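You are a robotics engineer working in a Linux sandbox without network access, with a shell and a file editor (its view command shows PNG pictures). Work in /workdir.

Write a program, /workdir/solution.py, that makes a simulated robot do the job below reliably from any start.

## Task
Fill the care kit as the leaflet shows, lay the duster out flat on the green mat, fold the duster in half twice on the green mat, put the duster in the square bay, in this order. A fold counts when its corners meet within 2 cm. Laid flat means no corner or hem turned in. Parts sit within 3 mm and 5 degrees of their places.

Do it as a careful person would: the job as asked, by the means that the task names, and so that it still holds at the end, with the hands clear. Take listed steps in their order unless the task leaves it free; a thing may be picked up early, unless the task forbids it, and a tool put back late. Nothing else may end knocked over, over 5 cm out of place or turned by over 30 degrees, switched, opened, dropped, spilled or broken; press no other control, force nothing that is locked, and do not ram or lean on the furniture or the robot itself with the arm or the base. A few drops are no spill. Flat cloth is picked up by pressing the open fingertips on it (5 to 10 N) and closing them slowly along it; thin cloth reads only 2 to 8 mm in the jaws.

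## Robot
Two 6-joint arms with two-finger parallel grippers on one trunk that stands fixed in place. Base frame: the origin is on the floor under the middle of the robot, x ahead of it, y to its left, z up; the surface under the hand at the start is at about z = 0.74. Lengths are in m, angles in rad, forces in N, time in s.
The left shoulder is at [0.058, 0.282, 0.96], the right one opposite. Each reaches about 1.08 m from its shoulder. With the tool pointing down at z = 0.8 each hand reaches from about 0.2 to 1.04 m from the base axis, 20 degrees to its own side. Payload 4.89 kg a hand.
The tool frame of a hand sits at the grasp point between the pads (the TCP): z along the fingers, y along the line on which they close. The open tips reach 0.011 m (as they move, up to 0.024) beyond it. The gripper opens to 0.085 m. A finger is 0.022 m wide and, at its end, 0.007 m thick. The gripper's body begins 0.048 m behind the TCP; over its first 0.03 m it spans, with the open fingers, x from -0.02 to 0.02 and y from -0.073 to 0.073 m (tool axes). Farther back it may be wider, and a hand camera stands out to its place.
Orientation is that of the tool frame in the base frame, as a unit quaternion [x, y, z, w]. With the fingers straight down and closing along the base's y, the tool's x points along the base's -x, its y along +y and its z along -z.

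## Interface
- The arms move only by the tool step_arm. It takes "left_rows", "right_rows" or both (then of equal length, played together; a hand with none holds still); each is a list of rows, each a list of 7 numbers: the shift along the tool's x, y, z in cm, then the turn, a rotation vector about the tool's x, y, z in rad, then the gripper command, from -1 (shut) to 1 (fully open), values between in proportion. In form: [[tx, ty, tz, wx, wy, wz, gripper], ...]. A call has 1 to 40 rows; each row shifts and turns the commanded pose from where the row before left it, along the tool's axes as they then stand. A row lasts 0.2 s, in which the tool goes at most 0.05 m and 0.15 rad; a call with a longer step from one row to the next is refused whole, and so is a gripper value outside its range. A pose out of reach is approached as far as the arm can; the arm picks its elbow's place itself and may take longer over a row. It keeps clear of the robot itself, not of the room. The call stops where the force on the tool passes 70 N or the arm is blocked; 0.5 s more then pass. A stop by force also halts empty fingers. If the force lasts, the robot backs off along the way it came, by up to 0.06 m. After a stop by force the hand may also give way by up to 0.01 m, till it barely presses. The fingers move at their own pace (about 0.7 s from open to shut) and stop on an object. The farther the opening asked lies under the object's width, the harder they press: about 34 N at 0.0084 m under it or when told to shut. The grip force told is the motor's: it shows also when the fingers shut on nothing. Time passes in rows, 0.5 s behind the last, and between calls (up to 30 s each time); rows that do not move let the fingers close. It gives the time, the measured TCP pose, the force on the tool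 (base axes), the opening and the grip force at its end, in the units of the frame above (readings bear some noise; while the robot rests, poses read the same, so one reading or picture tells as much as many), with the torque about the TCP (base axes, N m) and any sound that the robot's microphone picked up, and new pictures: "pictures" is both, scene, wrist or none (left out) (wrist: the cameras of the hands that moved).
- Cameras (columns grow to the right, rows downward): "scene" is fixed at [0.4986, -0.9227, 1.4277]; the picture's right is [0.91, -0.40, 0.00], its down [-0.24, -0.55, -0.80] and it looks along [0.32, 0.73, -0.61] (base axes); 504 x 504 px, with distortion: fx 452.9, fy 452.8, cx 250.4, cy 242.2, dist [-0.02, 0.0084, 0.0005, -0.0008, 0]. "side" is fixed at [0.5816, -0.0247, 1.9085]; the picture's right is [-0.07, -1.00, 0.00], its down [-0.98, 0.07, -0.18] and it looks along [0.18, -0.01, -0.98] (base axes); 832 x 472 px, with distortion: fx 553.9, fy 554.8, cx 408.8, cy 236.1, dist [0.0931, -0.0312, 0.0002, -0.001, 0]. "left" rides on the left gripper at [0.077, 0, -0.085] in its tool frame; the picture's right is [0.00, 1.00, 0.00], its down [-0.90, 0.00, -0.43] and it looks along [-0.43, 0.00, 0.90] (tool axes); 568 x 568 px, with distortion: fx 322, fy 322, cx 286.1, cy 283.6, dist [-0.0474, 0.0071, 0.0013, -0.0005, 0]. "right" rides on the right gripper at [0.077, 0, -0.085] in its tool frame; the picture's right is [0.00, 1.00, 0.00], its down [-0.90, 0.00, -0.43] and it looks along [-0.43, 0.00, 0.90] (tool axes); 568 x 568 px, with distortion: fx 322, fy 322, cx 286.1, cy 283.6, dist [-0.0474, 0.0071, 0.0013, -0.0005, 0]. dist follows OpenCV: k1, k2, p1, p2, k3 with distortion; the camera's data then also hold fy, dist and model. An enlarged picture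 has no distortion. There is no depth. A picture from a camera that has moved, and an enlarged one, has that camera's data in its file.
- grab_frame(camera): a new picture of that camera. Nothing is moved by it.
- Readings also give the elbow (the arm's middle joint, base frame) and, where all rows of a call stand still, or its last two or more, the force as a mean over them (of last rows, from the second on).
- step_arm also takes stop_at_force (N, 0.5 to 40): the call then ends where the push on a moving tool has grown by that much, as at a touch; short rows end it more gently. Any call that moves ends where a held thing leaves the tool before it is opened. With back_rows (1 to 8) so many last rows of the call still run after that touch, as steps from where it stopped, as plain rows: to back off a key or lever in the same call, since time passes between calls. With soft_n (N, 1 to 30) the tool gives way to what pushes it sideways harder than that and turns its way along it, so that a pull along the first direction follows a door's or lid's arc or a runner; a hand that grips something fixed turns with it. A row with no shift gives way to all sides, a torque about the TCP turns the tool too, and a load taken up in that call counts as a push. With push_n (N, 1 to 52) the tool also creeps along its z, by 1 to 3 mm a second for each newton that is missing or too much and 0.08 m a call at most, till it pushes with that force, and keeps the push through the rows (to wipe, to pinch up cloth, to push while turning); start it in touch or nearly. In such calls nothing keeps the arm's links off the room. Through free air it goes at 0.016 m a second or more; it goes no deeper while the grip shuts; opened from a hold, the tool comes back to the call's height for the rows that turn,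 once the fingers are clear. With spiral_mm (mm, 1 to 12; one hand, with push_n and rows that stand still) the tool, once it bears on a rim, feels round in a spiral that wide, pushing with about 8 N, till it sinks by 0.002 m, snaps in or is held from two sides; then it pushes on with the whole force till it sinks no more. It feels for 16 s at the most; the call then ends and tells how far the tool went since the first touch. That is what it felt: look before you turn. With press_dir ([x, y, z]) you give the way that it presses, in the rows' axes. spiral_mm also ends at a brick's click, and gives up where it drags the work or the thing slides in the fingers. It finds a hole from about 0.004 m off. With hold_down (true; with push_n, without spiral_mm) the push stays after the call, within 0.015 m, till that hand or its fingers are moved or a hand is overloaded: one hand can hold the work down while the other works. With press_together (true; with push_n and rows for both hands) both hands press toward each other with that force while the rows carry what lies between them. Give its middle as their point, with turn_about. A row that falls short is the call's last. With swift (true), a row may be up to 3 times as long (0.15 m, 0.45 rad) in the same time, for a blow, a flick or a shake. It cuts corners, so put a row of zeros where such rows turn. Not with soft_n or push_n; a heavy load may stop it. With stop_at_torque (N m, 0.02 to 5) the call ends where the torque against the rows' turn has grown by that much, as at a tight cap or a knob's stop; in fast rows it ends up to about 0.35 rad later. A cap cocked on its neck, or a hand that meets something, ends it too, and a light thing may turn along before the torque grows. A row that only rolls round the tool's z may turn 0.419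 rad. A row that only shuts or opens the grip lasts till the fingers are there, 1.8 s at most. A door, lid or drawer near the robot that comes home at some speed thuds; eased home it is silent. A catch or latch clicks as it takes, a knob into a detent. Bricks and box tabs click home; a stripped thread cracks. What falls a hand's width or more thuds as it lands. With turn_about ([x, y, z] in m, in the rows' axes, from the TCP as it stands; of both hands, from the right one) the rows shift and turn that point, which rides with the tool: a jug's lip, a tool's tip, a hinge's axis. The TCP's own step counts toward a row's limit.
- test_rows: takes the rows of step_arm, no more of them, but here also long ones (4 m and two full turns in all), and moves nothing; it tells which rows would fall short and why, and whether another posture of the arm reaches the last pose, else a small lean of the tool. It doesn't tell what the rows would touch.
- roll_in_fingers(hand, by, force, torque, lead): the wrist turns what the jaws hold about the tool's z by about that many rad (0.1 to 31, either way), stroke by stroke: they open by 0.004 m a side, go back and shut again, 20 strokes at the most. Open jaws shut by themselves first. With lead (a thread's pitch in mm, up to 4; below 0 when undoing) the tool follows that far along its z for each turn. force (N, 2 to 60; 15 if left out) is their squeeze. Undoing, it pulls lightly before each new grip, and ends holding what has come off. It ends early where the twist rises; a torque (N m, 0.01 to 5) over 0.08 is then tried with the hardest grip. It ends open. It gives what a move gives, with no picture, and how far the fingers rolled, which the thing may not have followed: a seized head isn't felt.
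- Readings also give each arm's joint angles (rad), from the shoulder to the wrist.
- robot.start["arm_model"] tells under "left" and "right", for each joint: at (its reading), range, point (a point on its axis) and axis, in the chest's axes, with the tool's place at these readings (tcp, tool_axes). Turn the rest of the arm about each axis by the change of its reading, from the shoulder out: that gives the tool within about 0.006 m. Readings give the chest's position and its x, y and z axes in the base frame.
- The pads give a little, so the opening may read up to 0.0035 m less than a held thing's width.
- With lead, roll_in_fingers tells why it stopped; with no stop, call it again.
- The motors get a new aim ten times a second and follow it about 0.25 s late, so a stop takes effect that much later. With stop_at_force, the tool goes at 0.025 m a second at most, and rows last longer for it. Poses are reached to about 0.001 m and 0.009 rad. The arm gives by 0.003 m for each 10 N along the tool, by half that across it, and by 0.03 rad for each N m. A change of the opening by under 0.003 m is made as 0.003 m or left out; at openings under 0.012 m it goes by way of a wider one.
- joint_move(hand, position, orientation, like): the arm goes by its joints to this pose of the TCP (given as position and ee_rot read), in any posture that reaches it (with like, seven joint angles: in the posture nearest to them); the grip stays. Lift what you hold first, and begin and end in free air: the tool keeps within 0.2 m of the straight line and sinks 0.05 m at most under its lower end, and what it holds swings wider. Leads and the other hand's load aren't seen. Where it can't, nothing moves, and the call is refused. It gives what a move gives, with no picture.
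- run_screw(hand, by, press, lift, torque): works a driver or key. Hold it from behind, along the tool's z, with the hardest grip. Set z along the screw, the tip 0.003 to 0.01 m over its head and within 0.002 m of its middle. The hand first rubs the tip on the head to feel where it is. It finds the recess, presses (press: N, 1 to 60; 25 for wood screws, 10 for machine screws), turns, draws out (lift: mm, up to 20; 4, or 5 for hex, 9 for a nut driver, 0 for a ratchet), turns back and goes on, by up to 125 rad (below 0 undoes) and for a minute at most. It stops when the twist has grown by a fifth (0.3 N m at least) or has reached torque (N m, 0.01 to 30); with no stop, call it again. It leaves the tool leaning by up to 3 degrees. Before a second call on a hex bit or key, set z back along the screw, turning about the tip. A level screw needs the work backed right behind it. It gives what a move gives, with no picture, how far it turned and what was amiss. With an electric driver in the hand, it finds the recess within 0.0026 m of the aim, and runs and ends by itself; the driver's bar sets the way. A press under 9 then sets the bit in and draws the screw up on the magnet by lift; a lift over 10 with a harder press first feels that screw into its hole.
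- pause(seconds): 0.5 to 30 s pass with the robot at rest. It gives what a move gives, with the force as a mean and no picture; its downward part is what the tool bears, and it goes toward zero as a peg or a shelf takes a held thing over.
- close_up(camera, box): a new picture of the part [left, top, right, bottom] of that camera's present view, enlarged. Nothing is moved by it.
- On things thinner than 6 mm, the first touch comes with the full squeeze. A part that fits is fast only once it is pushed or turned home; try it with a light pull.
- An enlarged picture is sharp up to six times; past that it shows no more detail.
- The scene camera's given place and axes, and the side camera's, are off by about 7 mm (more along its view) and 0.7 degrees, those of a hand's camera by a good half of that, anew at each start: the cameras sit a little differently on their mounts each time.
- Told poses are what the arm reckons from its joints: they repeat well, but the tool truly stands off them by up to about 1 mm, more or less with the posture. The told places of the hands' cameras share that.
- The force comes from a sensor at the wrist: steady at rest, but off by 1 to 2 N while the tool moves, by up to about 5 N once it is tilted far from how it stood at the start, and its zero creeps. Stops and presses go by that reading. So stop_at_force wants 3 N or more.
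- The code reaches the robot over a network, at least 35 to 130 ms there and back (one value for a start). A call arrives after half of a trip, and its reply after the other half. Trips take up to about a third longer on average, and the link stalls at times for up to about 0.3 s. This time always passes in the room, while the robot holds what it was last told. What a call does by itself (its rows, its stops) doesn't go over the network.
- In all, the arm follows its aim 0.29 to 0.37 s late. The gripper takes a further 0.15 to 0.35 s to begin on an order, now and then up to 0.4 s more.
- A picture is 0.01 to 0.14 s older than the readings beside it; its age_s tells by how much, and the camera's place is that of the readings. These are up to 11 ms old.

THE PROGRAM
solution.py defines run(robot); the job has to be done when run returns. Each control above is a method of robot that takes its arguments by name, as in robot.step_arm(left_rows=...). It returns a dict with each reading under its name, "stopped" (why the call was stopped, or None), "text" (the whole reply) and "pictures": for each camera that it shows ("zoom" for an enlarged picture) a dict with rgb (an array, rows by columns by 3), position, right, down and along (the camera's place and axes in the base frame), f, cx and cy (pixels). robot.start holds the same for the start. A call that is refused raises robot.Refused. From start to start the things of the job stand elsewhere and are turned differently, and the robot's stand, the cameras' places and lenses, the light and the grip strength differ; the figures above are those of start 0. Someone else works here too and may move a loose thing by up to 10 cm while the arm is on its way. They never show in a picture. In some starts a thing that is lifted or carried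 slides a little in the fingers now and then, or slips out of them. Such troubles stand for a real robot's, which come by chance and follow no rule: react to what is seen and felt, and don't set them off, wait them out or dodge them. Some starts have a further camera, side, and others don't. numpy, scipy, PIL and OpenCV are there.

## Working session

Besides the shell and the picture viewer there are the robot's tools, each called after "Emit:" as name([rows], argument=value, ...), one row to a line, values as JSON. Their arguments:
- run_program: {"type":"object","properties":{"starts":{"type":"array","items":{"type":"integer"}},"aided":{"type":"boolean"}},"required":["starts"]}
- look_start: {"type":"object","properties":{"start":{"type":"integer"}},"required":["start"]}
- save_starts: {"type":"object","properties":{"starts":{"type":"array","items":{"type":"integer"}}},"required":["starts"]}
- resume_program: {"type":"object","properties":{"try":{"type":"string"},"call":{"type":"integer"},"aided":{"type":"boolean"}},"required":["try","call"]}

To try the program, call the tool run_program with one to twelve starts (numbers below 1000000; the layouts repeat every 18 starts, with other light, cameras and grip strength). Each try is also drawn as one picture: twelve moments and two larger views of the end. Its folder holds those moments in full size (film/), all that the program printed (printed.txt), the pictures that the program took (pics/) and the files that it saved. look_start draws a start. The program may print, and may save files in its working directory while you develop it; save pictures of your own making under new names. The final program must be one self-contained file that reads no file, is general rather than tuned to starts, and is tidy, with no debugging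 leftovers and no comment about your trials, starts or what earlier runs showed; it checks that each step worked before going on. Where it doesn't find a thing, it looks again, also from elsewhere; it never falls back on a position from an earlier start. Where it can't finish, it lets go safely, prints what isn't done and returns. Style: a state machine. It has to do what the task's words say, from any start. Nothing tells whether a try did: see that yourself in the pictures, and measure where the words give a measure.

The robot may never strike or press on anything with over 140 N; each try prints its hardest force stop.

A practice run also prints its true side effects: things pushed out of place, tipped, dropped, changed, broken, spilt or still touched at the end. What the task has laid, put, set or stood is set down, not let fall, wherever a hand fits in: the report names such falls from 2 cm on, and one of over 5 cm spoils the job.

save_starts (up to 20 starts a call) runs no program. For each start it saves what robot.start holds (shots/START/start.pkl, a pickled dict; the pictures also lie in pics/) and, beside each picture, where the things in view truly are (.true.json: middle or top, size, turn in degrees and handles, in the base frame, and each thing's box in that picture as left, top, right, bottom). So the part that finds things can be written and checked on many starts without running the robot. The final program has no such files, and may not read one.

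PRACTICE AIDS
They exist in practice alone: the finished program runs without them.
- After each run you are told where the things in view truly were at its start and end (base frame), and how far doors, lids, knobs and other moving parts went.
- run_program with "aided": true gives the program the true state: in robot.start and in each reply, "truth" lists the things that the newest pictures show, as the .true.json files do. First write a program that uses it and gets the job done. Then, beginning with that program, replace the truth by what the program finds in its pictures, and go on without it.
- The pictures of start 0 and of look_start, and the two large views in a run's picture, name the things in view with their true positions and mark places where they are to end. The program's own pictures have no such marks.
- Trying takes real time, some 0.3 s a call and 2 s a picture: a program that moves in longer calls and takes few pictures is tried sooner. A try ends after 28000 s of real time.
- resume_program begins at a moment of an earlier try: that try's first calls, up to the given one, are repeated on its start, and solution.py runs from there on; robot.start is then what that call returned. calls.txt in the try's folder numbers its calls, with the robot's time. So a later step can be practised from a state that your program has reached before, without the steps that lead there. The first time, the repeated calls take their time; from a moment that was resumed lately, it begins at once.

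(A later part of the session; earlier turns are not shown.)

View /workdir/dev/m.png

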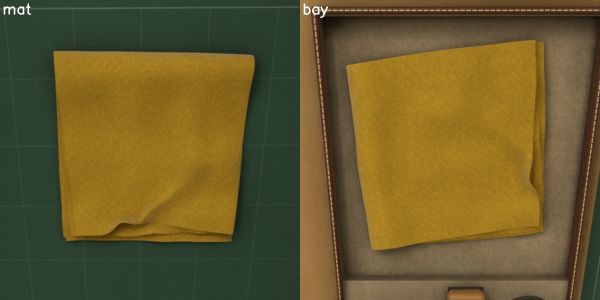

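```bash
cd /workdir; wc -l src/*.py; cat src/s_fold.py
```

```text
   88 src/a_head.py
  213 src/b_view.py
  134 src/c_parts.py
   69 src/d_tray.py
  130 src/e_shape.py
  150 src/m_arms.py
   67 src/n_station.py
  363 src/p_kit.py
  195 src/q_cloth.py
  274 src/r_spread.py
  205 src/s_fold.py
   58 src/y_run.py
 1946 total


# ---------------------------------------------------------------- folding and packing the duster

BITE = 0.03


class Folding:
    """The states that fold the flat duster twice and lay it in the bay."""

    def __init__(self, duster, kit, spreading):
        self.duster, self.kit, self.spreading, self.station = duster, kit, spreading, duster.station
        self.then = self.strip = None
        self.folds = self.restarts = self.misses = self.turns = 0
        self.open_side = 1.0
        self.packed = False

    @property
    def lane(self):
        """How far to the left of the mat's middle the duster is brought to the right hand at the edge of the bench."""
        return np.clip(-self.station.mat[1] - 0.07, -0.075, 0.03)

    @property
    def packet(self):
        """The sides of the twice folded duster."""
        return self.strip[0] / 2 - 0.003, self.strip[1] + 0.001

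    # ---- states

    def choose_corner(self):
        """One of the two far corners will lie on top of the packet, so it must be flat. If neither is, the duster is turned."""
        left, right = self.duster.far_curls()
        self.open_side = 1.0 if right < left else -1.0
        if min(left, right) < 0.0055 or self.turns == 2:
            return self.fold_once
        self.turns += 1
        self.spreading.turn_round(1.0)
        return self.spreading.survey

    def fold_once(self):
        """Hangs the duster from its middle line and draws it in over the edge of the bench, so that no hem tucks under."""
        duster, station, shape = self.duster, self.station, self.duster.shape
        ahead, edge, left = heading(shape.pose[2]), station.edge, self.spreading.home[1] - station.mat[1]
        pinches = {}
        for hand in HANDS:
            outward = SIDE[hand] * across(ahead)
            ends = [tip.xy for tip in shape.tips if (tip.xy - shape.middle) @ outward > 0]
            pinches[hand] = Pinch(shape.nearest(np.mean(ends, 0)) - 0.014 * outward, ahead, 0.04)
        half = norm(pinches["left"].xy - pinches["right"].xy) / 2

        def both(*points):
            return {h: [(station.on_mat(x, left + SIDE[h] * half), height, (-lean, 0.0)) for x, height, lean in points]
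                    for h in HANDS}

        duster.expected = station.on_mat(-0.08, left)
        done = duster.pinch(pinches) and duster.carry({h: [(duster.tips(h), 0.15)] for h in HANDS}, speed=0.06)
        for hand in HANDS:
            duster.yaw[hand] += done * (station.mat[2] - shape.pose[2])
        if (done and duster.carry(both((edge - 0.04, 0.15, 0.0)), speed=0.1)
                and duster.carry(both((edge - 0.04, 0.04, 0.0), (edge + 0.025, 0.025, 0.22), (edge + 0.065, 0.02, 0.45),
                                      (-0.05, 0.02, 0.45), (-0.035, 0.012, 0.45)), speed=0.07)):
            duster.slip_off(HANDS)
        else:
            duster.let_go(HANDS)
        return self.check_strip

    def check_strip(self):
        if not self.look_folded((DUSTER_SIDE / 2 - 0.003, DUSTER_SIDE - 0.004), 0.007):
            return self.start_over
        self.folds = 1
        return self.turn_strip

    def turn_strip(self):
        """Turns the strip on the mat until the end with the chosen corner faces the robot."""
        duster, station, shape = self.duster, self.station, self.duster.shape
        crosswise = shape.half[0] < shape.half[1]
        station.rest("right")
        duster.yaw["left"] = shape.pose[2] - np.pi / 2 * (not crosswise)
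        duster.expected = station.on_mat(-0.025, self.lane)
        way = shape.pose[:2] + np.linspace(0.0, 1.0, 5)[:, None] ** 3 * (duster.expected - shape.pose[:2])
        duster.slide({"left": way}, gap=0.08, turn=station.mat[2] - shape.pose[2] - 1.6 * self.open_side * crosswise)
        shape = duster.find()
        if shape.half[0] > 0.14 and abs(shape.pose[2] - station.mat[2]) < 0.15 and shape.flaw < 0.012:
            return self.fold_again
        return self.check_strip if self.may_repeat() else self.start_over

    def fold_again(self):
        """Takes the near end of the strip, draws it back a little and carries it over onto the far end."""
        duster, station, ahead = self.duster, self.station, heading(self.station.mat[2])
        self.strip = 2 * duster.shape.half
        start, span = station.edge - 0.064, self.strip[0] - 2 * BITE
        end = span + 0.009

        def aim(x, height, lean, **options):
            left = self.lane + 0.0025 * self.open_side * x / span
            return duster.aim("right", station.on_mat(start + x, left), height, lean * ahead, **options)

        if not self.feed_into_jaws():
            return self.check_strip if self.may_repeat() else self.start_over
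        duster.expected = station.on_mat(start + span - 0.035, self.lane)
        arc = ((0.003, 0.012, 1.25), (0.18 * span, 0.27 * span, 0.75), (0.5 * span, 0.5 * span, 0.0),
               (0.8 * span, 0.25 * span, -0.35), (end, 0.02, -0.35), (end, 0.011, -0.35))
        if duster.follow({"right": [aim(*point, speed=0.06) for point in arc]}):
            duster.loosen(["right"])
            gap = duster.arms.gap["right"]
            duster.arms.move("right", aim(end + 0.018, 0.04, -0.3, gap=gap, speed=0.04), aim(end + 0.018, 0.12, 0.0, gap=gap))
        else:
            duster.let_go(["right"])
        return self.check_packet

    def check_packet(self):
        if not self.look_folded(self.packet, 0.008):
            return self.start_over
        self.folds = 2
        return self.pack

    def pack(self):
        """Takes the packet by its crease, swings it round on the mat and draws it over the rim into the bay."""
        duster, yaw = self.duster, self.station.mat[2]
        self.kit.view_pockets()
        tray = self.kit.tray
        if not self.feed_into_jaws():
            return self.check_packet if self.may_repeat() else self.start_over
        tail, goal = duster.tips("right")[:2] + 0.12 * heading(yaw), placed(BAY_MIDDLE + (0.0, 0.28), tray)
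        path = [duster.aim("right", duster.tips("right")[:2] - 0.015 * heading(yaw), 0.04, heading(yaw), speed=0.06)]
        for share in np.linspace(0.2, 1.0, 5):
            angle = yaw + share * (tray[2] + np.pi / 2 - yaw)
            duster.yaw["right"] = angle - np.pi / 2
            place = tail + share * (goal - tail) - 0.135 * heading(angle)
            path.append(duster.aim("right", place, 0.04, 0.8 * heading(angle), speed=0.08))
        path += [duster.aim("right", placed(BAY_MIDDLE + (0.0, y), tray), height, lean * heading(angle), speed=0.08)
                 for y, height, lean in ((0.1, 0.06, 0.7), (-0.02, 0.05, 0.7), (-0.042, 0.02, 0.55))]
        duster.expected = placed(BAY_MIDDLE, tray)
        duster.follow({"right": path})
        duster.slip_off(["right"])
        return self.check_bay

    def check_bay(self):
        bay = np.append(placed(BAY_MIDDLE, self.kit.tray), self.kit.tray[2])
        self.packed = self.look_folded(self.packet, 0.01) and self.duster.shape.lies_within(bay, BAY_HALF)
        return self.then if self.packed else self.start_over

    def start_over(self):
        """A fold that is not right is not mended: the duster is spread again."""
        self.restarts += 1
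        if self.restarts > V.get('restarts', 12):
            raise Trouble("the duster's corners cannot be made to meet")
        self.folds = self.misses = self.turns = 0
        self.spreading.forget()
        return self.fetch if self.kit.over_tray(self.duster.shape.outline, 0.0).any() else self.spreading.survey

    def fetch(self):
        """Brings the duster back from the tray to the mat."""
        duster, shape, kit = self.duster, self.duster.shape, self.kit
        spots = shape.middle + np.multiply.outer((0.0, 0.35, 0.7), shape.outline[::10] - shape.middle).reshape(-1, 2)
        room = kit.hand_room(spots, 0.0, 0.05, TRAY_FLOOR, kit.obstacles()).min(-1)
        xy = spots[np.argmax(np.minimum(room, 0.03) + 0.1 * spots[:, 1])]
        held = duster.pinch({"right": Pinch(xy, heading(np.pi / 2), 0.05)}, over=0.06)
        if held:
            duster.expected = home = self.spreading.home
            duster.carry({"right": [(xy, 0.2), (home - (0.0, 0.05), 0.25), (home + (0.0, 0.08), 0.03)]})
        duster.let_go(["right"])
        duster.find()
        return self.spreading.survey if held else self.start_over

    # ---- handling and judging

    def feed_into_jaws(self):
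        """The right hand waits level with the bench, at its edge, and the left slides the duster in: so all layers are held."""
        duster, station, shape = self.duster, self.station, self.duster.shape
        ahead, mouth = heading(station.mat[2]), station.on_mat(station.edge - 0.004, self.lane)

        def jaws(gap, back=0.0, **options):
            return duster.aim("right", mouth - back * ahead, gap / 2 - 0.004, 1.47 * ahead, gap, **options)

        station.rest("left")
        duster.yaw = {"left": shape.pose[2] - 2.7, "right": station.mat[2] - np.pi / 2}
        if duster.arms.travel({"right": jaws(0.036, 0.02)}):
            if not duster.arms.move("right", jaws(0.036, speed=CREEP), stop_at_force=4):
                mouth = duster.tips("right")[:2] - 0.003 * ahead
                duster.arms.move("right", jaws(0.036, speed=CREEP))
            way = np.linspace(placed((0.072 - shape.half[0], 0.0), shape.pose), mouth + (0.072 - BITE) * ahead, 3)
            duster.slide({"left": way}, gap=0.08, turn=station.mat[2] - shape.pose[2])
            duster.arms.move("right", jaws(0.024, rows=2), jaws(0.012, rows=2), Aim(gap=SHUT, rows=3))
            station.rest("left")
            if duster.holds("right"):
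                return True
        duster.slip_off(["right"])
        return False

    def may_repeat(self):
        self.misses += 1
        return self.misses < 4

    def look_folded(self, sides, play):
        """Looks at the duster, from afar and then from close by, and tells whether it is neatly folded to these sides."""
        duster = self.duster
        return (self.is_rectangle(duster.find(), sides, play + 0.008)
                and self.is_rectangle(duster.look_at_corners(), sides, play) and duster.shape.ridges() < 60e-6)

    @staticmethod
    def is_rectangle(shape, sides, play):
        """Whether the outline is a rectangle with these sides. Corners that miss each other widen or fray it."""
        more = np.sort(2 * shape.half) - np.sort(sides)
        return (more > -play - 0.004).all() and (more < play).all() and shape.flaw < play + 0.002
```

```bash
cd /workdir; cat src/y_run.py src/a_head.py; cat dev/exp.py; cat dev/devrun.py
```

```text
# ---------------------------------------------------------------- the state machine

class Job:
    """Links the stages. A state is a method that gives the next state, or None at the end."""

    def __init__(self, robot):
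        self.station = Station(robot)
        duster = Duster(self.station)
        self.spreading = Spreading(duster)
        self.kit = Kit(self.station, self.spreading.survey)
        self.folding = Folding(duster, self.kit, self.spreading)
        self.spreading.then = self.folding.choose_corner
        self.folding.then = self.check_all

    def run(self):
        state = self.prepare
        try:
            while state is not None:
                state = state()
        except (Trouble, self.station.robot.Refused) as trouble:
            print("Stopped:", trouble)
        finally:
            self.withdraw()
            self.report()

    def prepare(self):
        self.station.find_mat()
        for hand in HANDS:
            self.station.calibrate(hand)
        return self.kit.find_part

    def check_all(self):
        """Packing the duster must have left the parts in their pockets."""
        self.kit.then = None
        return self.kit.check_kit

    def withdraw(self):
        """Sets down what a hand may still hold, and takes both hands clear."""
        arms = self.station.arms
        for hand in HANDS:
            if arms.width(hand) > arms.gap[hand] + 0.001:
                arms.move(hand, Aim(lifted(arms.place(hand), 0.02), speed=CREEP), stop_at_force=3)
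                arms.move(hand, Aim(gap=min(arms.width(hand) + PLAY, OPEN)))
        self.station.rest(*HANDS)

    def report(self):
        folding = self.folding
        undone = ["the %s is not in its pocket" % part.name for part in self.kit.waiting]
        undone += [step for step, done in (("the duster is not laid flat", self.spreading.flat),
                                           ("the duster is not folded twice", folding.folds == 2),
                                           ("the duster is not in the bay", folding.packed)) if not done]
        print("Not done: " + "; ".join(undone) if undone else "The kit is filled, and the folded duster is in its bay.")


def run(robot):
    Job(robot).run()
"""Fills the leather care kit, then spreads, folds and packs the duster.

The job is a state machine (see Job.run). Every state looks before it acts, checks its own
result and names the state that follows. All places come from the hand cameras, which are
first calibrated on the edges of the green mat.
"""
from collections import Counter, namedtuple

import cv2
import numpy as np
from scipy import ndimage
from scipy.optimize import least_squares
from scipy.spatial.transform import Rotation as Rot

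HANDS = ("left", "right")
SIDE = {"left": 1.0, "right": -1.0}
UP = np.array([0.0, 0.0, 1.0])

BENCH_Z = 0.74
MAT_SIDE = 0.38
DUSTER_SIDE = 0.30


# ---------------------------------------------------------------- geometry

def unit(v):
    v = np.asarray(v, float)
    return v / (np.linalg.norm(v, axis=-1, keepdims=True) + 1e-12)


def norm(v):
    return np.linalg.norm(v, axis=-1)


def heading(angle):
    return np.array([np.cos(angle), np.sin(angle)])


def bearing(v):
    return float(np.arctan2(v[1], v[0]))


def across(v):
    """The plane vector v turned a quarter turn to the left."""
    v = np.asarray(v, float)
    return np.stack([-v[..., 1], v[..., 0]], -1)


def wrap(angle, period=2 * np.pi):
    return (angle + period / 2) % period - period / 2


def lifted(xy, height=0.0):
    """Plane points as space points, so high over the bench."""
    xy = np.asarray(xy, float)[..., :2]
    return np.concatenate([xy, np.full(xy.shape[:-1] + (1,), BENCH_Z + height)], -1)


def placed(local, pose):
    """Points given in a thing's own plane frame, for the thing at pose (x, y, yaw)."""
    local = np.asarray(local, float)
    ahead = heading(pose[2])
    return np.asarray(pose[:2]) + local[..., :1] * ahead + local[..., 1:2] * across(ahead)


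def box_outline(half_x, half_y, count, trim=0.0):
    """Points on a centred rectangle, and their outward normals."""
    run = np.linspace(-1, 1, count)[:, None]
    points, normals = [], []
    for normal, out, along in (((1, 0), half_x, half_y), ((-1, 0), half_x, half_y),
                               ((0, 1), half_y, half_x), ((0, -1), half_y, half_x)):
        points.append(np.multiply(normal, out) + run * across(normal) * (along - trim))
        normals.append(np.tile(normal, (count, 1)))
    return np.concatenate(points), np.concatenate(normals).astype(float)


def ring(count):
    angles = np.arange(count) * 2 * np.pi / count
    return np.stack([np.cos(angles), np.sin(angles)], -1)


def gap_to_segment(point, a, b):
    share = np.clip(np.sum((point - a) * (b - a), -1) / (np.sum((b - a) ** 2) + 1e-12), 0, 1)
    return norm(point - a - np.multiply.outer(share, b - a))


class Trouble(Exception):
    """A step cannot be done."""
exec(open('/workdir/dev/f2.py').read()); exec(open('/workdir/dev/topple.py').read()); TOPPLE=dict(bottle=True,slicker=False)
def run(robot):
    k=turn_no('f2')
    st,du,sp,fo=job(robot,'060_start106'); du.expected=st.on_mat(-0.08,0.0); du.find()
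    if k==0:
        fo.open_side=-1.0; fo.turn_strip(); fo.fold_again(); report(fo,'mat'); print(fo.check_packet().__name__); fo.pack(); report(fo,'bay'); print(fo.check_bay())
    else:
        st.rest('right'); du.yaw['left']=0.0; du.slide({'left':np.linspace(du.shape.pose[:2],(0.72,0.28),3)},gap=0.08)
        kit=fo.kit; kit.then=None; kit.view_pockets()
        for part in PARTS[:1:-1]:
            kit.waiting=[part]; kit.seen[part]=Sighting(np.append(placed(part.pocket,kit.tray),0.0),TRAY_FLOOR,False); kit.tries[part]=8
            play(kit.find_part)
import sys, inspect, functools, traceback
exec(open('/workdir/dev/lib.py').read())
T0=time.time(); LOG=open('log.txt','w')
def log(*a): print(*a,file=LOG,flush=True)
def short(x):
    if isinstance(x,Shape): return 'S'
    if isinstance(x,View): return 'V'
    if isinstance(x,Part): return x.name
    if isinstance(x,Rot): return 'R'
    if isinstance(x,np.ndarray): return str(np.round(x,4).tolist()) if x.size<9 else 'A%s'%(x.shape,)
    if isinstance(x,(float,np.floating)): return '%.4g'%x
    if isinstance(x,dict): return '{'+','.join('%s:%s'%(k,short(v)) for k,v in x.items())+'}'
    if isinstance(x,(list,tuple)): return '('+','.join(map(short,x[:8]))+')'
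    if inspect.ismethod(x): return x.__name__
    return str(x)[:40]
TRUTH={}
class Proxy:
    def __init__(s,r): s.r=r; s.start=r.start; s.Refused=r.Refused; s.n=0; s.note(r.start)
    def note(s,r):
        for t in r.get('truth') or []: TRUTH[t['name'].split()[-1]]=t
    def __getattr__(s,name):
        def call(**k):
            r=getattr(s.r,name)(**k); s.n+=1; s.note(r)
            who='<'.join(f.function for f in inspect.stack(0)[1:6] if f.function not in('together','move','call','wrapped','run','<module>','_run_code','_run_module_as_main'))
            if name=='step_arm':
                hs=[h for h in HANDS if h+'_rows' in k]
                log('   #%d t=%.0f/%.0f'%(s.n,r['clock'],time.time()-T0),who,{a:b for a,b in k.items() if 'rows' not in a} or '',*['%s%s F%s w%.1f'%(h[0],np.round(r[h+'_position'],4).tolist(),r[h+'_wrist_force'],1000*r[h+'_gripper_width']) for h in hs],('STOP '+r['stopped'][:90]) if r['stopped'] else '')
                m=re.search(r'[^\n]*(short|reach|block|itself)[^\n]*',r['text'])
                if m: log('   TEXT',m.group(0)[:400])
            elif name=='grab_frame':
                tr={t['name'].split()[-1]:t for t in r.get('truth') or []}
                log('   #%d pic'%s.n,k['camera'],*['%s%s%s'%(n,t['centre'],' TILT%s'%t['tilt'] if t.get('tilt') else '') for n,t in tr.items() if n in WATCH and 'centre' in t],*([tr['duster']['own_corners'],tr['duster']['lies_open'],tr['duster']['top_z']] if 'duster' in tr and 'cloth' in WATCH else []))
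            return r
        return call
WATCH={'tin','brush','bottle','slicker','tray'}
def trace(cls,*names):
    for n in names:
        def mk(f,n):
            @functools.wraps(f)
            def wrapped(*a,**k):
                r=f(*a,**k); log(n+short(a[1:] if cls else a),'->',short(r)); return r
            return wrapped
        if cls: setattr(cls,n,mk(getattr(cls,n),n))
        else: globals()[n]=mk(globals()[n],n)
trace(Kit,'find_part','stage_part','insert_part','check_part','check_kit','stand_part_up','inspect','is_seated','grasp','seat','carry')
trace(None,'fit_tray','fit_mat','fit_bench_edge')
_cal=Station.calibrate
def calibrate(self,hand):
    _cal(self,hand); pickle.dump(dict(mount=self.mount,bench=self.bench,mat=self.mat),open('cal.pkl','wb'))
Station.calibrate=calibrate

def drawshape(views,shape,centre,half=0.27,extra=(),cell=0.001):
    plan=Plan(centre,half*0.8,half,cell); im=views[0].at(views[0].pixels(lifted(plan.xy,0.003)),views[0].rgb).clip(0,255).astype(np.uint8).copy()
    def px(p): q=(np.asarray(p)[:2]-plan.origin)/plan.cell; return int(round(q[1])),int(round(q[0]))
    for t in shape.tips:
        if t.flat: cv2.putText(im,'%.0f'%(t.cut*1000),px(t.xy-0.014*t.inward+(0.006,-0.01)),0,0.6,(255,255,255),2)
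    for p in extra: cv2.circle(im,px(p),5,(255,0,255),1)
    return im
NS=[0]; LASTV=[]
def corners(): return np.array(TRUTH['duster']['own_corners']) if 'duster' in TRUTH else np.zeros((0,3))
def record(shape,tag=''):
    d=TRUTH.get('duster',{})
    im=drawshape(shape.views,shape,shape.middle,extra=corners())
    cv2.putText(im,'%s.%d %s a%.3f o%s'%(START,NS[0],tag,shape.area,d.get('lies_open')),(4,16),0,0.55,(255,255,255),2)
    cv2.imwrite('s%02d.png'%NS[0],im[:,:,::-1])
    K=corners(); D=[round(1000*norm(K[i]-K[j])) for i,j in ((0,1),(2,3),(0,3),(1,2),(0,2),(1,3))] if len(K) else ''
    log('SHAPE',NS[0],tag,'area %.3f'%shape.area,'open',d.get('lies_open'),'top',d.get('top_z'),'box',short(shape.pose),np.round(2000*shape.half).tolist(),'flaw %.0f'%(1000*shape.flaw),'cuts',[round(1000*t.cut) for t in shape.tips if t.flat],'D',D,'corners',K.tolist()); NS[0]+=1
_find=Duster.find
def find(self):
    shape=_find(self); record(shape); return shape
Duster.find=find
_lac=Duster.look_at_corners
def lac(self):
    shape=_lac(self); NS[0]-=1; record(shape,'c'); return shape
Duster.look_at_corners=lac
trace(Spreading,'survey','lay_by_corner','lay_by_hem','best_pair','diagonal','finish','brush_corners','untuck','turn_round','stretch')
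trace(Duster,'pinch','carry','pull_taut')
trace(Folding,'choose_corner','fold_once','fold_again','pack','turn_strip','check_strip','check_packet','check_bay','start_over','fetch'); trace(Folding,'feed_into_jaws'); trace(Spreading,'smooth')
START=int(re.search(r'start(\d+)',os.getcwd()).group(1)) if 'start' in os.getcwd() else 0
V={}
_run=run
def run(robot):
    _run(Proxy(robot))
def skip_kit():
    def find_part(self):
        st=self.station; c=st.mat[1]; k=0; st.look('left',(0.7,c+0.33),0.3)
        for name,w in (('tin',.055),('brush',.032),('bottle',.034),('slicker',.024)):
            t=TRUTH[name]; xy=np.array(t['centre'][:2])
            if xy[1]<c+0.42 and xy[0]>0.65 or xy[1]<c+0.3:
                yaw=wrap(np.radians(t['yaw']-90),np.pi) if name=='brush' else 0
                to=np.array([0.62+0.07*k,c+0.555]); k+=1
                self.arms.move('left',*self.arms.approach('left',lifted(xy,0.04),tool(yaw),min(w+0.025,OPEN)),Aim(gap=w-0.01))
                self.arms.move('left',*self.arms.approach('left',lifted(to,0.042),tool(1.57)),Aim(gap=OPEN),Aim(lifted(to,CLEAR)))
        return self.then
    Kit.find_part=find_part
def resumed(robot,run):
    C=pickle.load(open('/workdir/runs/%s/cal.pkl'%run,'rb')); st=Station(Proxy(robot)); st.mount,st.bench,st.mat=C['mount'],C['bench'],C['mat']; st.edge=-0.215
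    for h in HANDS: st.arms.gap[h]=SHUT if st.arms.width(h)<0.01 else min(st.arms.width(h),OPEN)
    return st
def turn_no(name):
    f='/workdir/dev/count_'+name; n=int(open(f).read()) if os.path.exists(f) else 0; open(f,'w').write(str(n+1)); return n
def job(robot,run):
    st=resumed(robot,run); du=Duster(st); sp=Spreading(du); kit=Kit(st,sp.survey); kit.waiting=[]; kit.tray=np.array([0.78,round(st.mat[1],2)-0.31,0.0])
    fo=Folding(du,kit,sp); sp.then=fo.choose_corner; du.expected=sp.home
    return st,du,sp,fo
def play(state):
    while state is not None: state=state()
NZ=[0]
def zoom(st,hand,xy,half=0.04,tag=''):
    v=View(st.robot.grab_frame(camera=hand)['pictures'][hand],mount=st.mount[hand]); u=v.pixels(lifted(xy,0.004)); r=norm(v.pixels(lifted(np.add(xy[:2],(0,half)),0.004))-u)
    box=[int(np.clip(a,0,567)) for a in (u[0]-r,u[1]-r,u[0]+r,u[1]+r)]
    im=np.asarray(st.robot.close_up(camera=hand,box=box)['pictures']['zoom']['rgb']).copy()
    cv2.putText(im,tag,(4,26),0,0.9,(255,255,255),2); cv2.imwrite('z%02d.png'%NZ[0],im[:,:,::-1]); NZ[0]+=1; log('ZOOM',tag,corners().tolist())
def scene(st,xy,tag='',h=0.07,half=0.24,cam='scene'):
    v=View(st.robot.start['pictures'][cam] if cam in st.robot.start.get('pictures',{}) else st.robot.grab_frame(camera=cam)['pictures'][cam],on_hand=False)
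    u=v.pixels(lifted(xy,h)); r=half*v.focal[0]/norm(lifted(xy,h)-v.place)
    box=[int(np.clip(a,0,503)) for a in (u[0]-r,u[1]-r*0.8,u[0]+r,u[1]+r*0.8)]
    im=np.asarray(st.robot.close_up(camera=cam,box=box)['pictures']['zoom']['rgb']).copy()
    cv2.putText(im,tag,(4,26),0,0.9,(255,255,255),2); cv2.imwrite('z%02d.png'%NZ[0],im[:,:,::-1]); NZ[0]+=1; log('SCENE',tag,corners().tolist())
exec(open('/workdir/dev/exp.py').read())
```

```bash
cd /workdir; cat src/q_cloth.py src/e_shape.py
```

```text
# ---------------------------------------------------------------- handling the duster

# Where the fingertips are to meet, along which line they close, and from what opening.
# With stay, the hand follows so that the finger that closing points to stays in its place.
Pinch = namedtuple("Pinch", "xy closing gap stay", defaults=(0.0,))


def reach_at(height):
    """How far from its foot an upright hand reaches with its TCP so high over the bench."""
    return np.interp(height, (0.03, 0.13, 0.33, 0.43), (0.912, 0.895, 0.835, 0.775))


class Duster:
    """Finding, pinching, carrying and letting go of the duster. Places are those of the fingertips."""

    def __init__(self, station):
        self.station, self.arms = station, station.arms
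        self.yaw = dict.fromkeys(HANDS, 0.0)
        self.shape = self.expected = None

    # ---- looking

    def find(self):
        """Looks for the duster, first where it is expected, and keeps its whole outline."""
        station = self.station
        places = [station.on_mat(*place) for place in ((0.06, 0.3), (0.0, 0.0), (0.0, -0.35), (0.0, 0.5))]
        for place in [self.expected] * (self.expected is not None) + places:
            shape = self.outline([self.look_at(place)])
            if shape.found and len(shape.unseen):
                place = shape.unseen.mean(0)
                shape = self.outline(shape.views + [self.look_at(place, np.pi / 2 * (place[0] > shape.middle[0]))])
            if shape.found:
                self.shape, self.expected = shape, shape.middle
                return shape
        raise Trouble("the duster is not to be seen")

    def outline(self, views):
        return Shape(views, Plan(self.station.on_mat(0.06, 0.0), 0.32, 0.75, 0.002))

    def look_at(self, xy, turned=0.0):
        hand = HANDS[int(xy[1] < 0)]
        return self.station.look(hand, (max(xy[0], 0.7), xy[1] + SIDE[hand] * 0.02), 0.33, -SIDE[hand] * turned)

    def look_at_corners(self):
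        """Adds a view from straight above each corner, in which a raised corner does not pass for a flat one."""
        views, divide = list(self.shape.views), max(self.shape.middle[1], self.station.mat[1] - 0.15)
        for corner in sorted(self.shape.box_corners(), key=lambda corner: corner.xy[1]):
            hand = HANDS[int(corner.xy[1] < divide)]
            views.append(self.station.look(hand, corner.xy + 0.077 * corner.inward, 0.15, bearing(corner.inward)))
        shape = self.outline(views)
        self.shape = shape if shape.found else self.find()
        return self.shape

    def far_curls(self):
        """How high the far left and the far right corner stand."""
        shape = self.shape
        aslant = self.station.look(HANDS[int(shape.middle[1] < 0)], shape.middle + (0.09, 0.0), 0.16)
        return [shape.curl(corner, aslant) for corner in shape.box_corners()[::3]]

    # ---- handling

    def tips(self, hand):
        return self.arms.place(hand) + self.arms.turn(hand).apply(tip_reach(self.arms.gap[hand]) * UP)

    def aim(self, hand, xy, height, trail=(0.0, 0.0), gap=SHUT, level=False, **options):
        """Fingertips to a place, pointing toward trail, and leaning outward as far as they must to reach it.

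        With level they lean outward only in the way that keeps both fingertips equally low.
        """
        out = np.asarray(xy[:2]) - 0.24 * np.asarray(trail) - ARM_FOOT[hand]
        way = heading(self.yaw[hand]) if level else unit(out)
        share, most = way @ unit(out), 0.6 if level else 0.95
        more = max(norm(out) - reach_at(height + 0.025), 0) / 0.22 * share / max(share ** 2, 0.05)
        turn = leaning(trail + np.clip(more, -most, most) * way) * tool(self.yaw[hand])
        low_edge = 0.011 * abs(turn.apply((1, 0, 0))[2])
        return Aim(lifted(xy, height + low_edge) - turn.apply(tip_reach(gap) * UP), turn, gap, **options)

    def face(self, hand, xy, closing, inward=None):
        """Sets the hand's yaw so that it closes along a line, if it can with its camera on the side away from inward."""
        ahead = across(closing)
        inward = heading(-SIDE[hand] * 0.6) if inward is None else inward
        yaw = bearing(ahead if ahead @ inward > 0 else -ahead)
        self.yaw[hand] = unwound(hand, xy, yaw if abs(roll_of(hand, xy, yaw)) < MOST_ROLL else yaw + np.pi)

    def holds(self, hand):
        return self.arms.gap[hand] == SHUT and self.arms.width(hand) > 0.0007

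    def pinch(self, pinches, over=0.02):
        """Presses the open fingertips on the cloth and closes them along it. Tells whether all hands hold cloth."""
        arms = self.arms
        if len(pinches) == 1:
            (hand, pinch), = pinches.items()
            self.face(hand, pinch.xy, pinch.closing)
            self.station.make_room(hand, pinch.xy)
        else:
            for hand, other in zip(HANDS, HANDS[::-1]):
                self.face(hand, pinches[hand].xy, pinches[hand].closing, pinches[other].xy - pinches[hand].xy)
            self.station.rest(*HANDS)
        if not arms.travel({h: self.aim(h, p.xy, over, gap=p.gap, level=True) for h, p in pinches.items()}):
            return False
        arms.together({h: [self.aim(h, p.xy, 0.003, gap=p.gap, level=True, speed=CREEP)] for h, p in pinches.items()},
                      stop_at_force=4)
        arms.together({h: [Aim(rows=2)] for h in pinches}, push_n=9)
        arms.together({h: self.stroke(h, p) for h, p in pinches.items()}, push_n=9)
        return all(map(self.holds, pinches))

    def stroke(self, hand, pinch):
        """Aims that shut the fingers slowly."""
        way = pinch.gap - 0.013
        shift = np.append((pinch.stay * way / 2 + 0.0005) * pinch.closing, 0.0)
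        return [Aim(self.arms.place(hand) + share * shift, gap=pinch.gap - share * way)
                for share in (0.25, 0.5, 0.75, 1.0)] + [Aim(gap=SHUT, rows=2)]

    def carry(self, ways, **options):
        """Leads the fingertips along ways, lists of (xy, height). Tells whether the cloth is still held."""
        return self.follow({h: [self.aim(h, *point, **options) for point in way] for h, way in ways.items()})

    def follow(self, paths):
        return self.arms.together(paths) and all(self.holds(h) and self.arms.reached(h, paths[h][-1]) for h in paths)

    def let_go(self, hands, gap=0.036, floor=0.004):
        """Lowers the hands until they touch or are at floor, opens them and lifts them. The duster stays on the bench."""
        arms = self.arms
        here = {h: self.tips(h) for h in hands}
        outside = self.station.on_mat(self.station.edge + 0.05, 0.0)[0] - min(place[0] for place in here.values())
        if outside > 0 and any(map(self.holds, hands)):
            arms.together({h: [self.aim(h, here[h], 0.12, speed=CARRY),
                               self.aim(h, here[h] + (outside + 0.14, 0.0, 0.0), 0.12, speed=CARRY)] for h in hands})
            here = {h: self.tips(h) for h in hands}
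        if any(place[2] > BENCH_Z + floor + 0.025 for place in here.values()):
            arms.together({h: [self.aim(h, here[h], floor + 0.025, level=True, speed=CARRY)] for h in hands})
        arms.together({h: [self.aim(h, here[h], floor, level=True, speed=CREEP)] for h in hands}, stop_at_force=3)
        arms.together({h: [Aim(gap=gap)] for h in hands})
        arms.together({h: [Aim(arms.place(h) + rise * UP, speed=speed) for rise, speed in ((0.02, 0.05), (0.07, CARRY))]
                       for h in hands})

    def slide(self, ways, gap=SHUT, turn=0.0):
        """Presses the fingertips on the cloth and slides it over the mat, along ways that are lists of places."""
        arms = self.arms
        if arms.travel({h: self.aim(h, way[0], 0.03, gap=gap) for h, way in ways.items()}):
            arms.together({h: [self.aim(h, way[0], 0.001, gap=gap, speed=CREEP)] for h, way in ways.items()}, stop_at_force=3)
            paths = {h: [Aim(rows=2)] for h in ways}
            for hand, way in ways.items():
                step, height = turn / (len(way) - 1), self.tips(hand)[2] - BENCH_Z
                for xy in way[1:]:
                    self.yaw[hand] += step
                    paths[hand].append(self.aim(hand, xy, height, gap=gap, speed=0.04, rows=int(abs(step) / 0.1)))
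            arms.together(paths, push_n=4)
        arms.together({h: [Aim(arms.place(h) + 0.06 * UP, speed=CARRY)] for h in ways})

    def slide_by_both(self, ways, turn=0.0):
        """The same with both hands, their cameras facing each other."""
        self.station.rest(*HANDS)
        for hand, other in zip(HANDS, HANDS[::-1]):
            inward = ways[other][0] - ways[hand][0]
            self.face(hand, ways[hand][0], across(inward), inward)
        self.slide(ways, turn=turn)

    def loosen(self, hands):
        self.arms.together({h: [Aim(gap=max(0.016, self.arms.width(h) + 0.01))] for h in hands})

    def slip_off(self, hands):
        """Opens the leaning fingers a little and draws them back off the cloth."""
        arms = self.arms
        self.loosen(hands)
        back = {h: -0.03 * arms.turn(h).apply(UP) for h in hands}
        arms.together({h: [Aim(arms.place(h) + back[h], speed=0.04),
                           Aim(lifted(self.tips(h) + back[h], 0.12), tool(self.yaw[h]))] for h in hands})

    def brush(self, corner):
        """Skims outward over a corner with the shut fingers, which turns it back if it stands up."""
        hand = min(HANDS, key=lambda h: stretch_of(h, corner.xy))
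        start, end = corner.xy + 0.045 * corner.inward, corner.xy - 0.006 * corner.inward
        self.face(hand, corner.xy, corner.inward)
        self.station.make_room(hand, corner.xy)
        if self.arms.travel({hand: self.aim(hand, start, 0.02)}):
            self.arms.move(hand, *(self.aim(hand, xy, 0.004, speed=CREEP) for xy in (start, end)), stop_at_force=4)
        self.arms.move(hand, Aim(self.arms.place(hand) + 0.04 * UP, speed=CARRY))

    def shake(self, hand):
        swing = 100 * self.arms.turn(hand).inv().apply((0.0, 0.1, 0.0))
        rows = [[*(way * swing).tolist(), 0, 0, 0, -1] for way in (1, -1) * 3]
        self.arms.reading = self.arms.robot.step_arm(**{hand + "_rows": rows}, swift=True)

    def pull_taut(self):
        """Moves the hands apart until the cloth pulls. Gives half their distance."""
        def half():
            return (self.tips("left") - self.tips("right"))[1] / 2

        way = min(0.205 - half(), 0.06)
        self.arms.together({h: [Aim(self.arms.place(h) + (0, SIDE[h] * way, 0), speed=CREEP / 2)] for h in HANDS},
                           stop_at_force=3)
        return half() - 0.003


# ---------------------------------------------------------------- the duster's outline

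# A pointed place of the outline: its angle, and the direction in which the cloth lies from it.
# A flat one is where two straight edges would meet squarely; cut is how far the cloth stays short of that.
Tip = namedtuple("Tip", "xy angle inward flat cut", defaults=(False, 0.0))
STEP = 0.002


def is_yellow(view):
    red, blue = view.tone @ RED, view.tone @ BLUE
    return (red + 0.3 * blue < -0.07) & (blue < 0.04) & (red > -0.26) & (red < 0.17)


class Shape:
    """The duster as seen from above. Of several views, the steepest has the say at each place."""

    def __init__(self, views, plan):
        points = lifted(plan.xy, 0.003)
        votes, seen = np.zeros((2, *plan.xy.shape[:2]))
        for view in views:
            weight = view.sees(points) / (0.05 + norm(plan.xy - view.place[:2])) ** 4
            votes += weight * (view.at(view.pixels(points), is_yellow(view).astype(np.float32)) - 0.49)
            seen += weight
        mask = largest(morph(morph(votes > 0, cv2.MORPH_CLOSE, 1), cv2.MORPH_OPEN, 1))
        mask = ndimage.binary_fill_holes(mask)
        self.views = views
        self.area = mask.sum() * plan.cell ** 2 / DUSTER_SIDE ** 2
        self.found = self.area > 0.03
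        if self.found:
            self.unseen = plan.xy[morph(mask, cv2.MORPH_DILATE, 3) & (seen == 0)]
            self.middle = plan.xy[mask].mean(0)
            self.outline = self.even_outline(plan.outline(mask))
            self.length = max(self.span_from(xy) for xy in self.outline[::2])
            self.pose, self.half = self.fit_box()
            self.flaw = self.gap_to(placed(box_outline(*self.half, 25, trim=0.025)[0], self.pose)).max()
            self.open = self.area > 0.84 and self.flaw < 0.022
            self.tips = self.find_corners()
            self.tips += [tip for tip in (self.box_corners() if self.open else self.find_tips())
                          if all(norm(tip.xy - corner.xy) > 0.03 for corner in self.tips)]

    @staticmethod
    def even_outline(border):
        """The border, smoothed and with evenly spaced points."""
        border = ndimage.gaussian_filter1d(border, 1.0, axis=0, mode="wrap")
        closed = np.vstack([border, border[:1]])
        run = np.append(0, np.cumsum(norm(np.diff(closed, axis=0))))
        return np.column_stack([np.interp(np.arange(0, run[-1], STEP), run, axis) for axis in closed.T])

    def angles(self, arm):
        """At each point of the outline: the inner angle between the points so far on and back, and its middle."""
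        on, back = (np.roll(self.outline, way * int(arm / STEP), 0) - self.outline for way in (-1, 1))
        start = np.arctan2(on[:, 1], on[:, 0])
        angle = (np.arctan2(back[:, 1], back[:, 0]) - start) % (2 * np.pi)
        return angle, start + angle / 2

    def find_tips(self):
        sharp = self.angles(0.014)[0]
        angle, middle = self.angles(0.028)
        both = sharp + angle
        peaks = (both == ndimage.minimum_filter1d(both, 21, mode="wrap")) & (both < np.radians(295))
        return [Tip(self.outline[i], angle[i], heading(middle[i])) for i in np.flatnonzero(peaks)]

    def edge_lines(self, way):
        """For each point of the outline, the line through a stretch further on or back: middle, direction, scatter."""
        steps = np.arange(9, 41)
        stretch = self.outline[(np.arange(len(self.outline))[:, None] + way * steps) % len(self.outline)]
        middle = stretch.mean(1)
        direction = unit(np.einsum("k,nkj->nj", steps - steps.mean(), stretch))
        return middle, direction, np.einsum("nkj,nj->nk", stretch - middle[:, None], across(direction)).std(1)

    def find_corners(self):
        (a, on, rough_on), (b, back, rough_back) = self.edge_lines(1), self.edge_lines(-1)
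        angle = np.arctan2(np.sum(across(on) * back, -1), np.sum(on * back, -1))
        meet = a + on * (np.sum((b - a) * across(back), -1) / np.minimum(np.sum(on * across(back), -1), -0.1))[:, None]
        rough = np.maximum(rough_on, rough_back)
        flaw = np.abs(angle - np.pi / 2) / 0.3 + rough / 0.002 + norm(meet - self.outline) / 0.01
        good = (np.abs(angle - np.pi / 2) < 0.27) & (rough < 0.0022) & (norm(meet - self.outline) < 0.022)
        peaks = good & (flaw == ndimage.minimum_filter1d(np.where(good, flaw, np.inf), 41, mode="wrap"))
        return [Tip(meet[i], angle[i], unit(on[i] + back[i]), True, self.gap_to(meet[i])) for i in np.flatnonzero(peaks)]

    def span_from(self, xy):
        return norm(self.outline - xy).max()

    def gap_to(self, points):
        return norm(np.asarray(points)[..., None, :] - self.outline).min(-1)

    def fit_box(self):
        """The rectangle that the outline follows: its pose and its half sides."""
        centre, size, degrees = cv2.minAreaRect(self.outline.astype(np.float32))
        yaw = wrap(np.radians(degrees), np.pi / 2)
        size = size if abs(wrap(np.radians(degrees) - yaw, np.pi)) < 0.1 else size[::-1]

        def misses(s):
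            return np.max(np.abs(placed(self.outline - s[:2], (0, 0, -s[2]))) - s[3:], axis=1)

        box = least_squares(misses, [*centre, yaw, *np.divide(size, 2)], loss="cauchy", f_scale=0.003, x_scale=0.001).x
        return box[:3], box[3:]

    def box_corners(self):
        places = placed(self.half * np.array([(1, 1), (-1, 1), (-1, -1), (1, -1)]), self.pose)
        return [Tip(xy, np.pi / 2, unit(self.pose[:2] - xy), True, self.gap_to(xy)) for xy in places]

    def nearest(self, xy):
        return self.outline[np.argmin(norm(self.outline - xy))]

    def curl(self, corner, aslant):
        """How high a corner stands: in a view from over the cloth, a raised tip seems to reach farther out."""
        def extent(view):
            xy = Plan(corner.xy, 0.035, 0.035, 0.0005).xy.reshape(-1, 2)
            cloth = view.at(view.pixels(lifted(xy)), is_yellow(view).astype(np.float32)) > 0.5
            return np.sort(np.where(cloth, (corner.xy - xy) @ corner.inward, -0.035))[-60]

        steep = min(self.views, key=lambda view: norm(view.place[:2] - corner.xy))
        slant = (aslant.place[:2] - corner.xy) @ corner.inward / (aslant.place[2] - BENCH_Z)
        return (extent(aslant) - extent(steep)) / slant

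    def ridges(self):
        """How much of a folded duster's top is dark, fine lines, in square metres: the edges of a flap cast such."""
        plan = Plan((0.0, 0.0), *(self.half - 0.016), 0.001)
        points, areas = lifted(placed(plan.xy, self.pose), 0.008), []
        for view in self.views:
            light = view.tones_at(points) @ LIGHT
            dark = ndimage.gaussian_filter(light, 4) - ndimage.gaussian_filter(light, 1) > 0.04
            areas.append(np.sum(dark & morph(view.sees(points), cv2.MORPH_ERODE, 6)) * plan.cell ** 2)
        return np.median(areas)

    def lies_within(self, pose, half):
        return (np.abs(placed(self.outline - pose[:2], (0, 0, -pose[2]))) < half).all()
```

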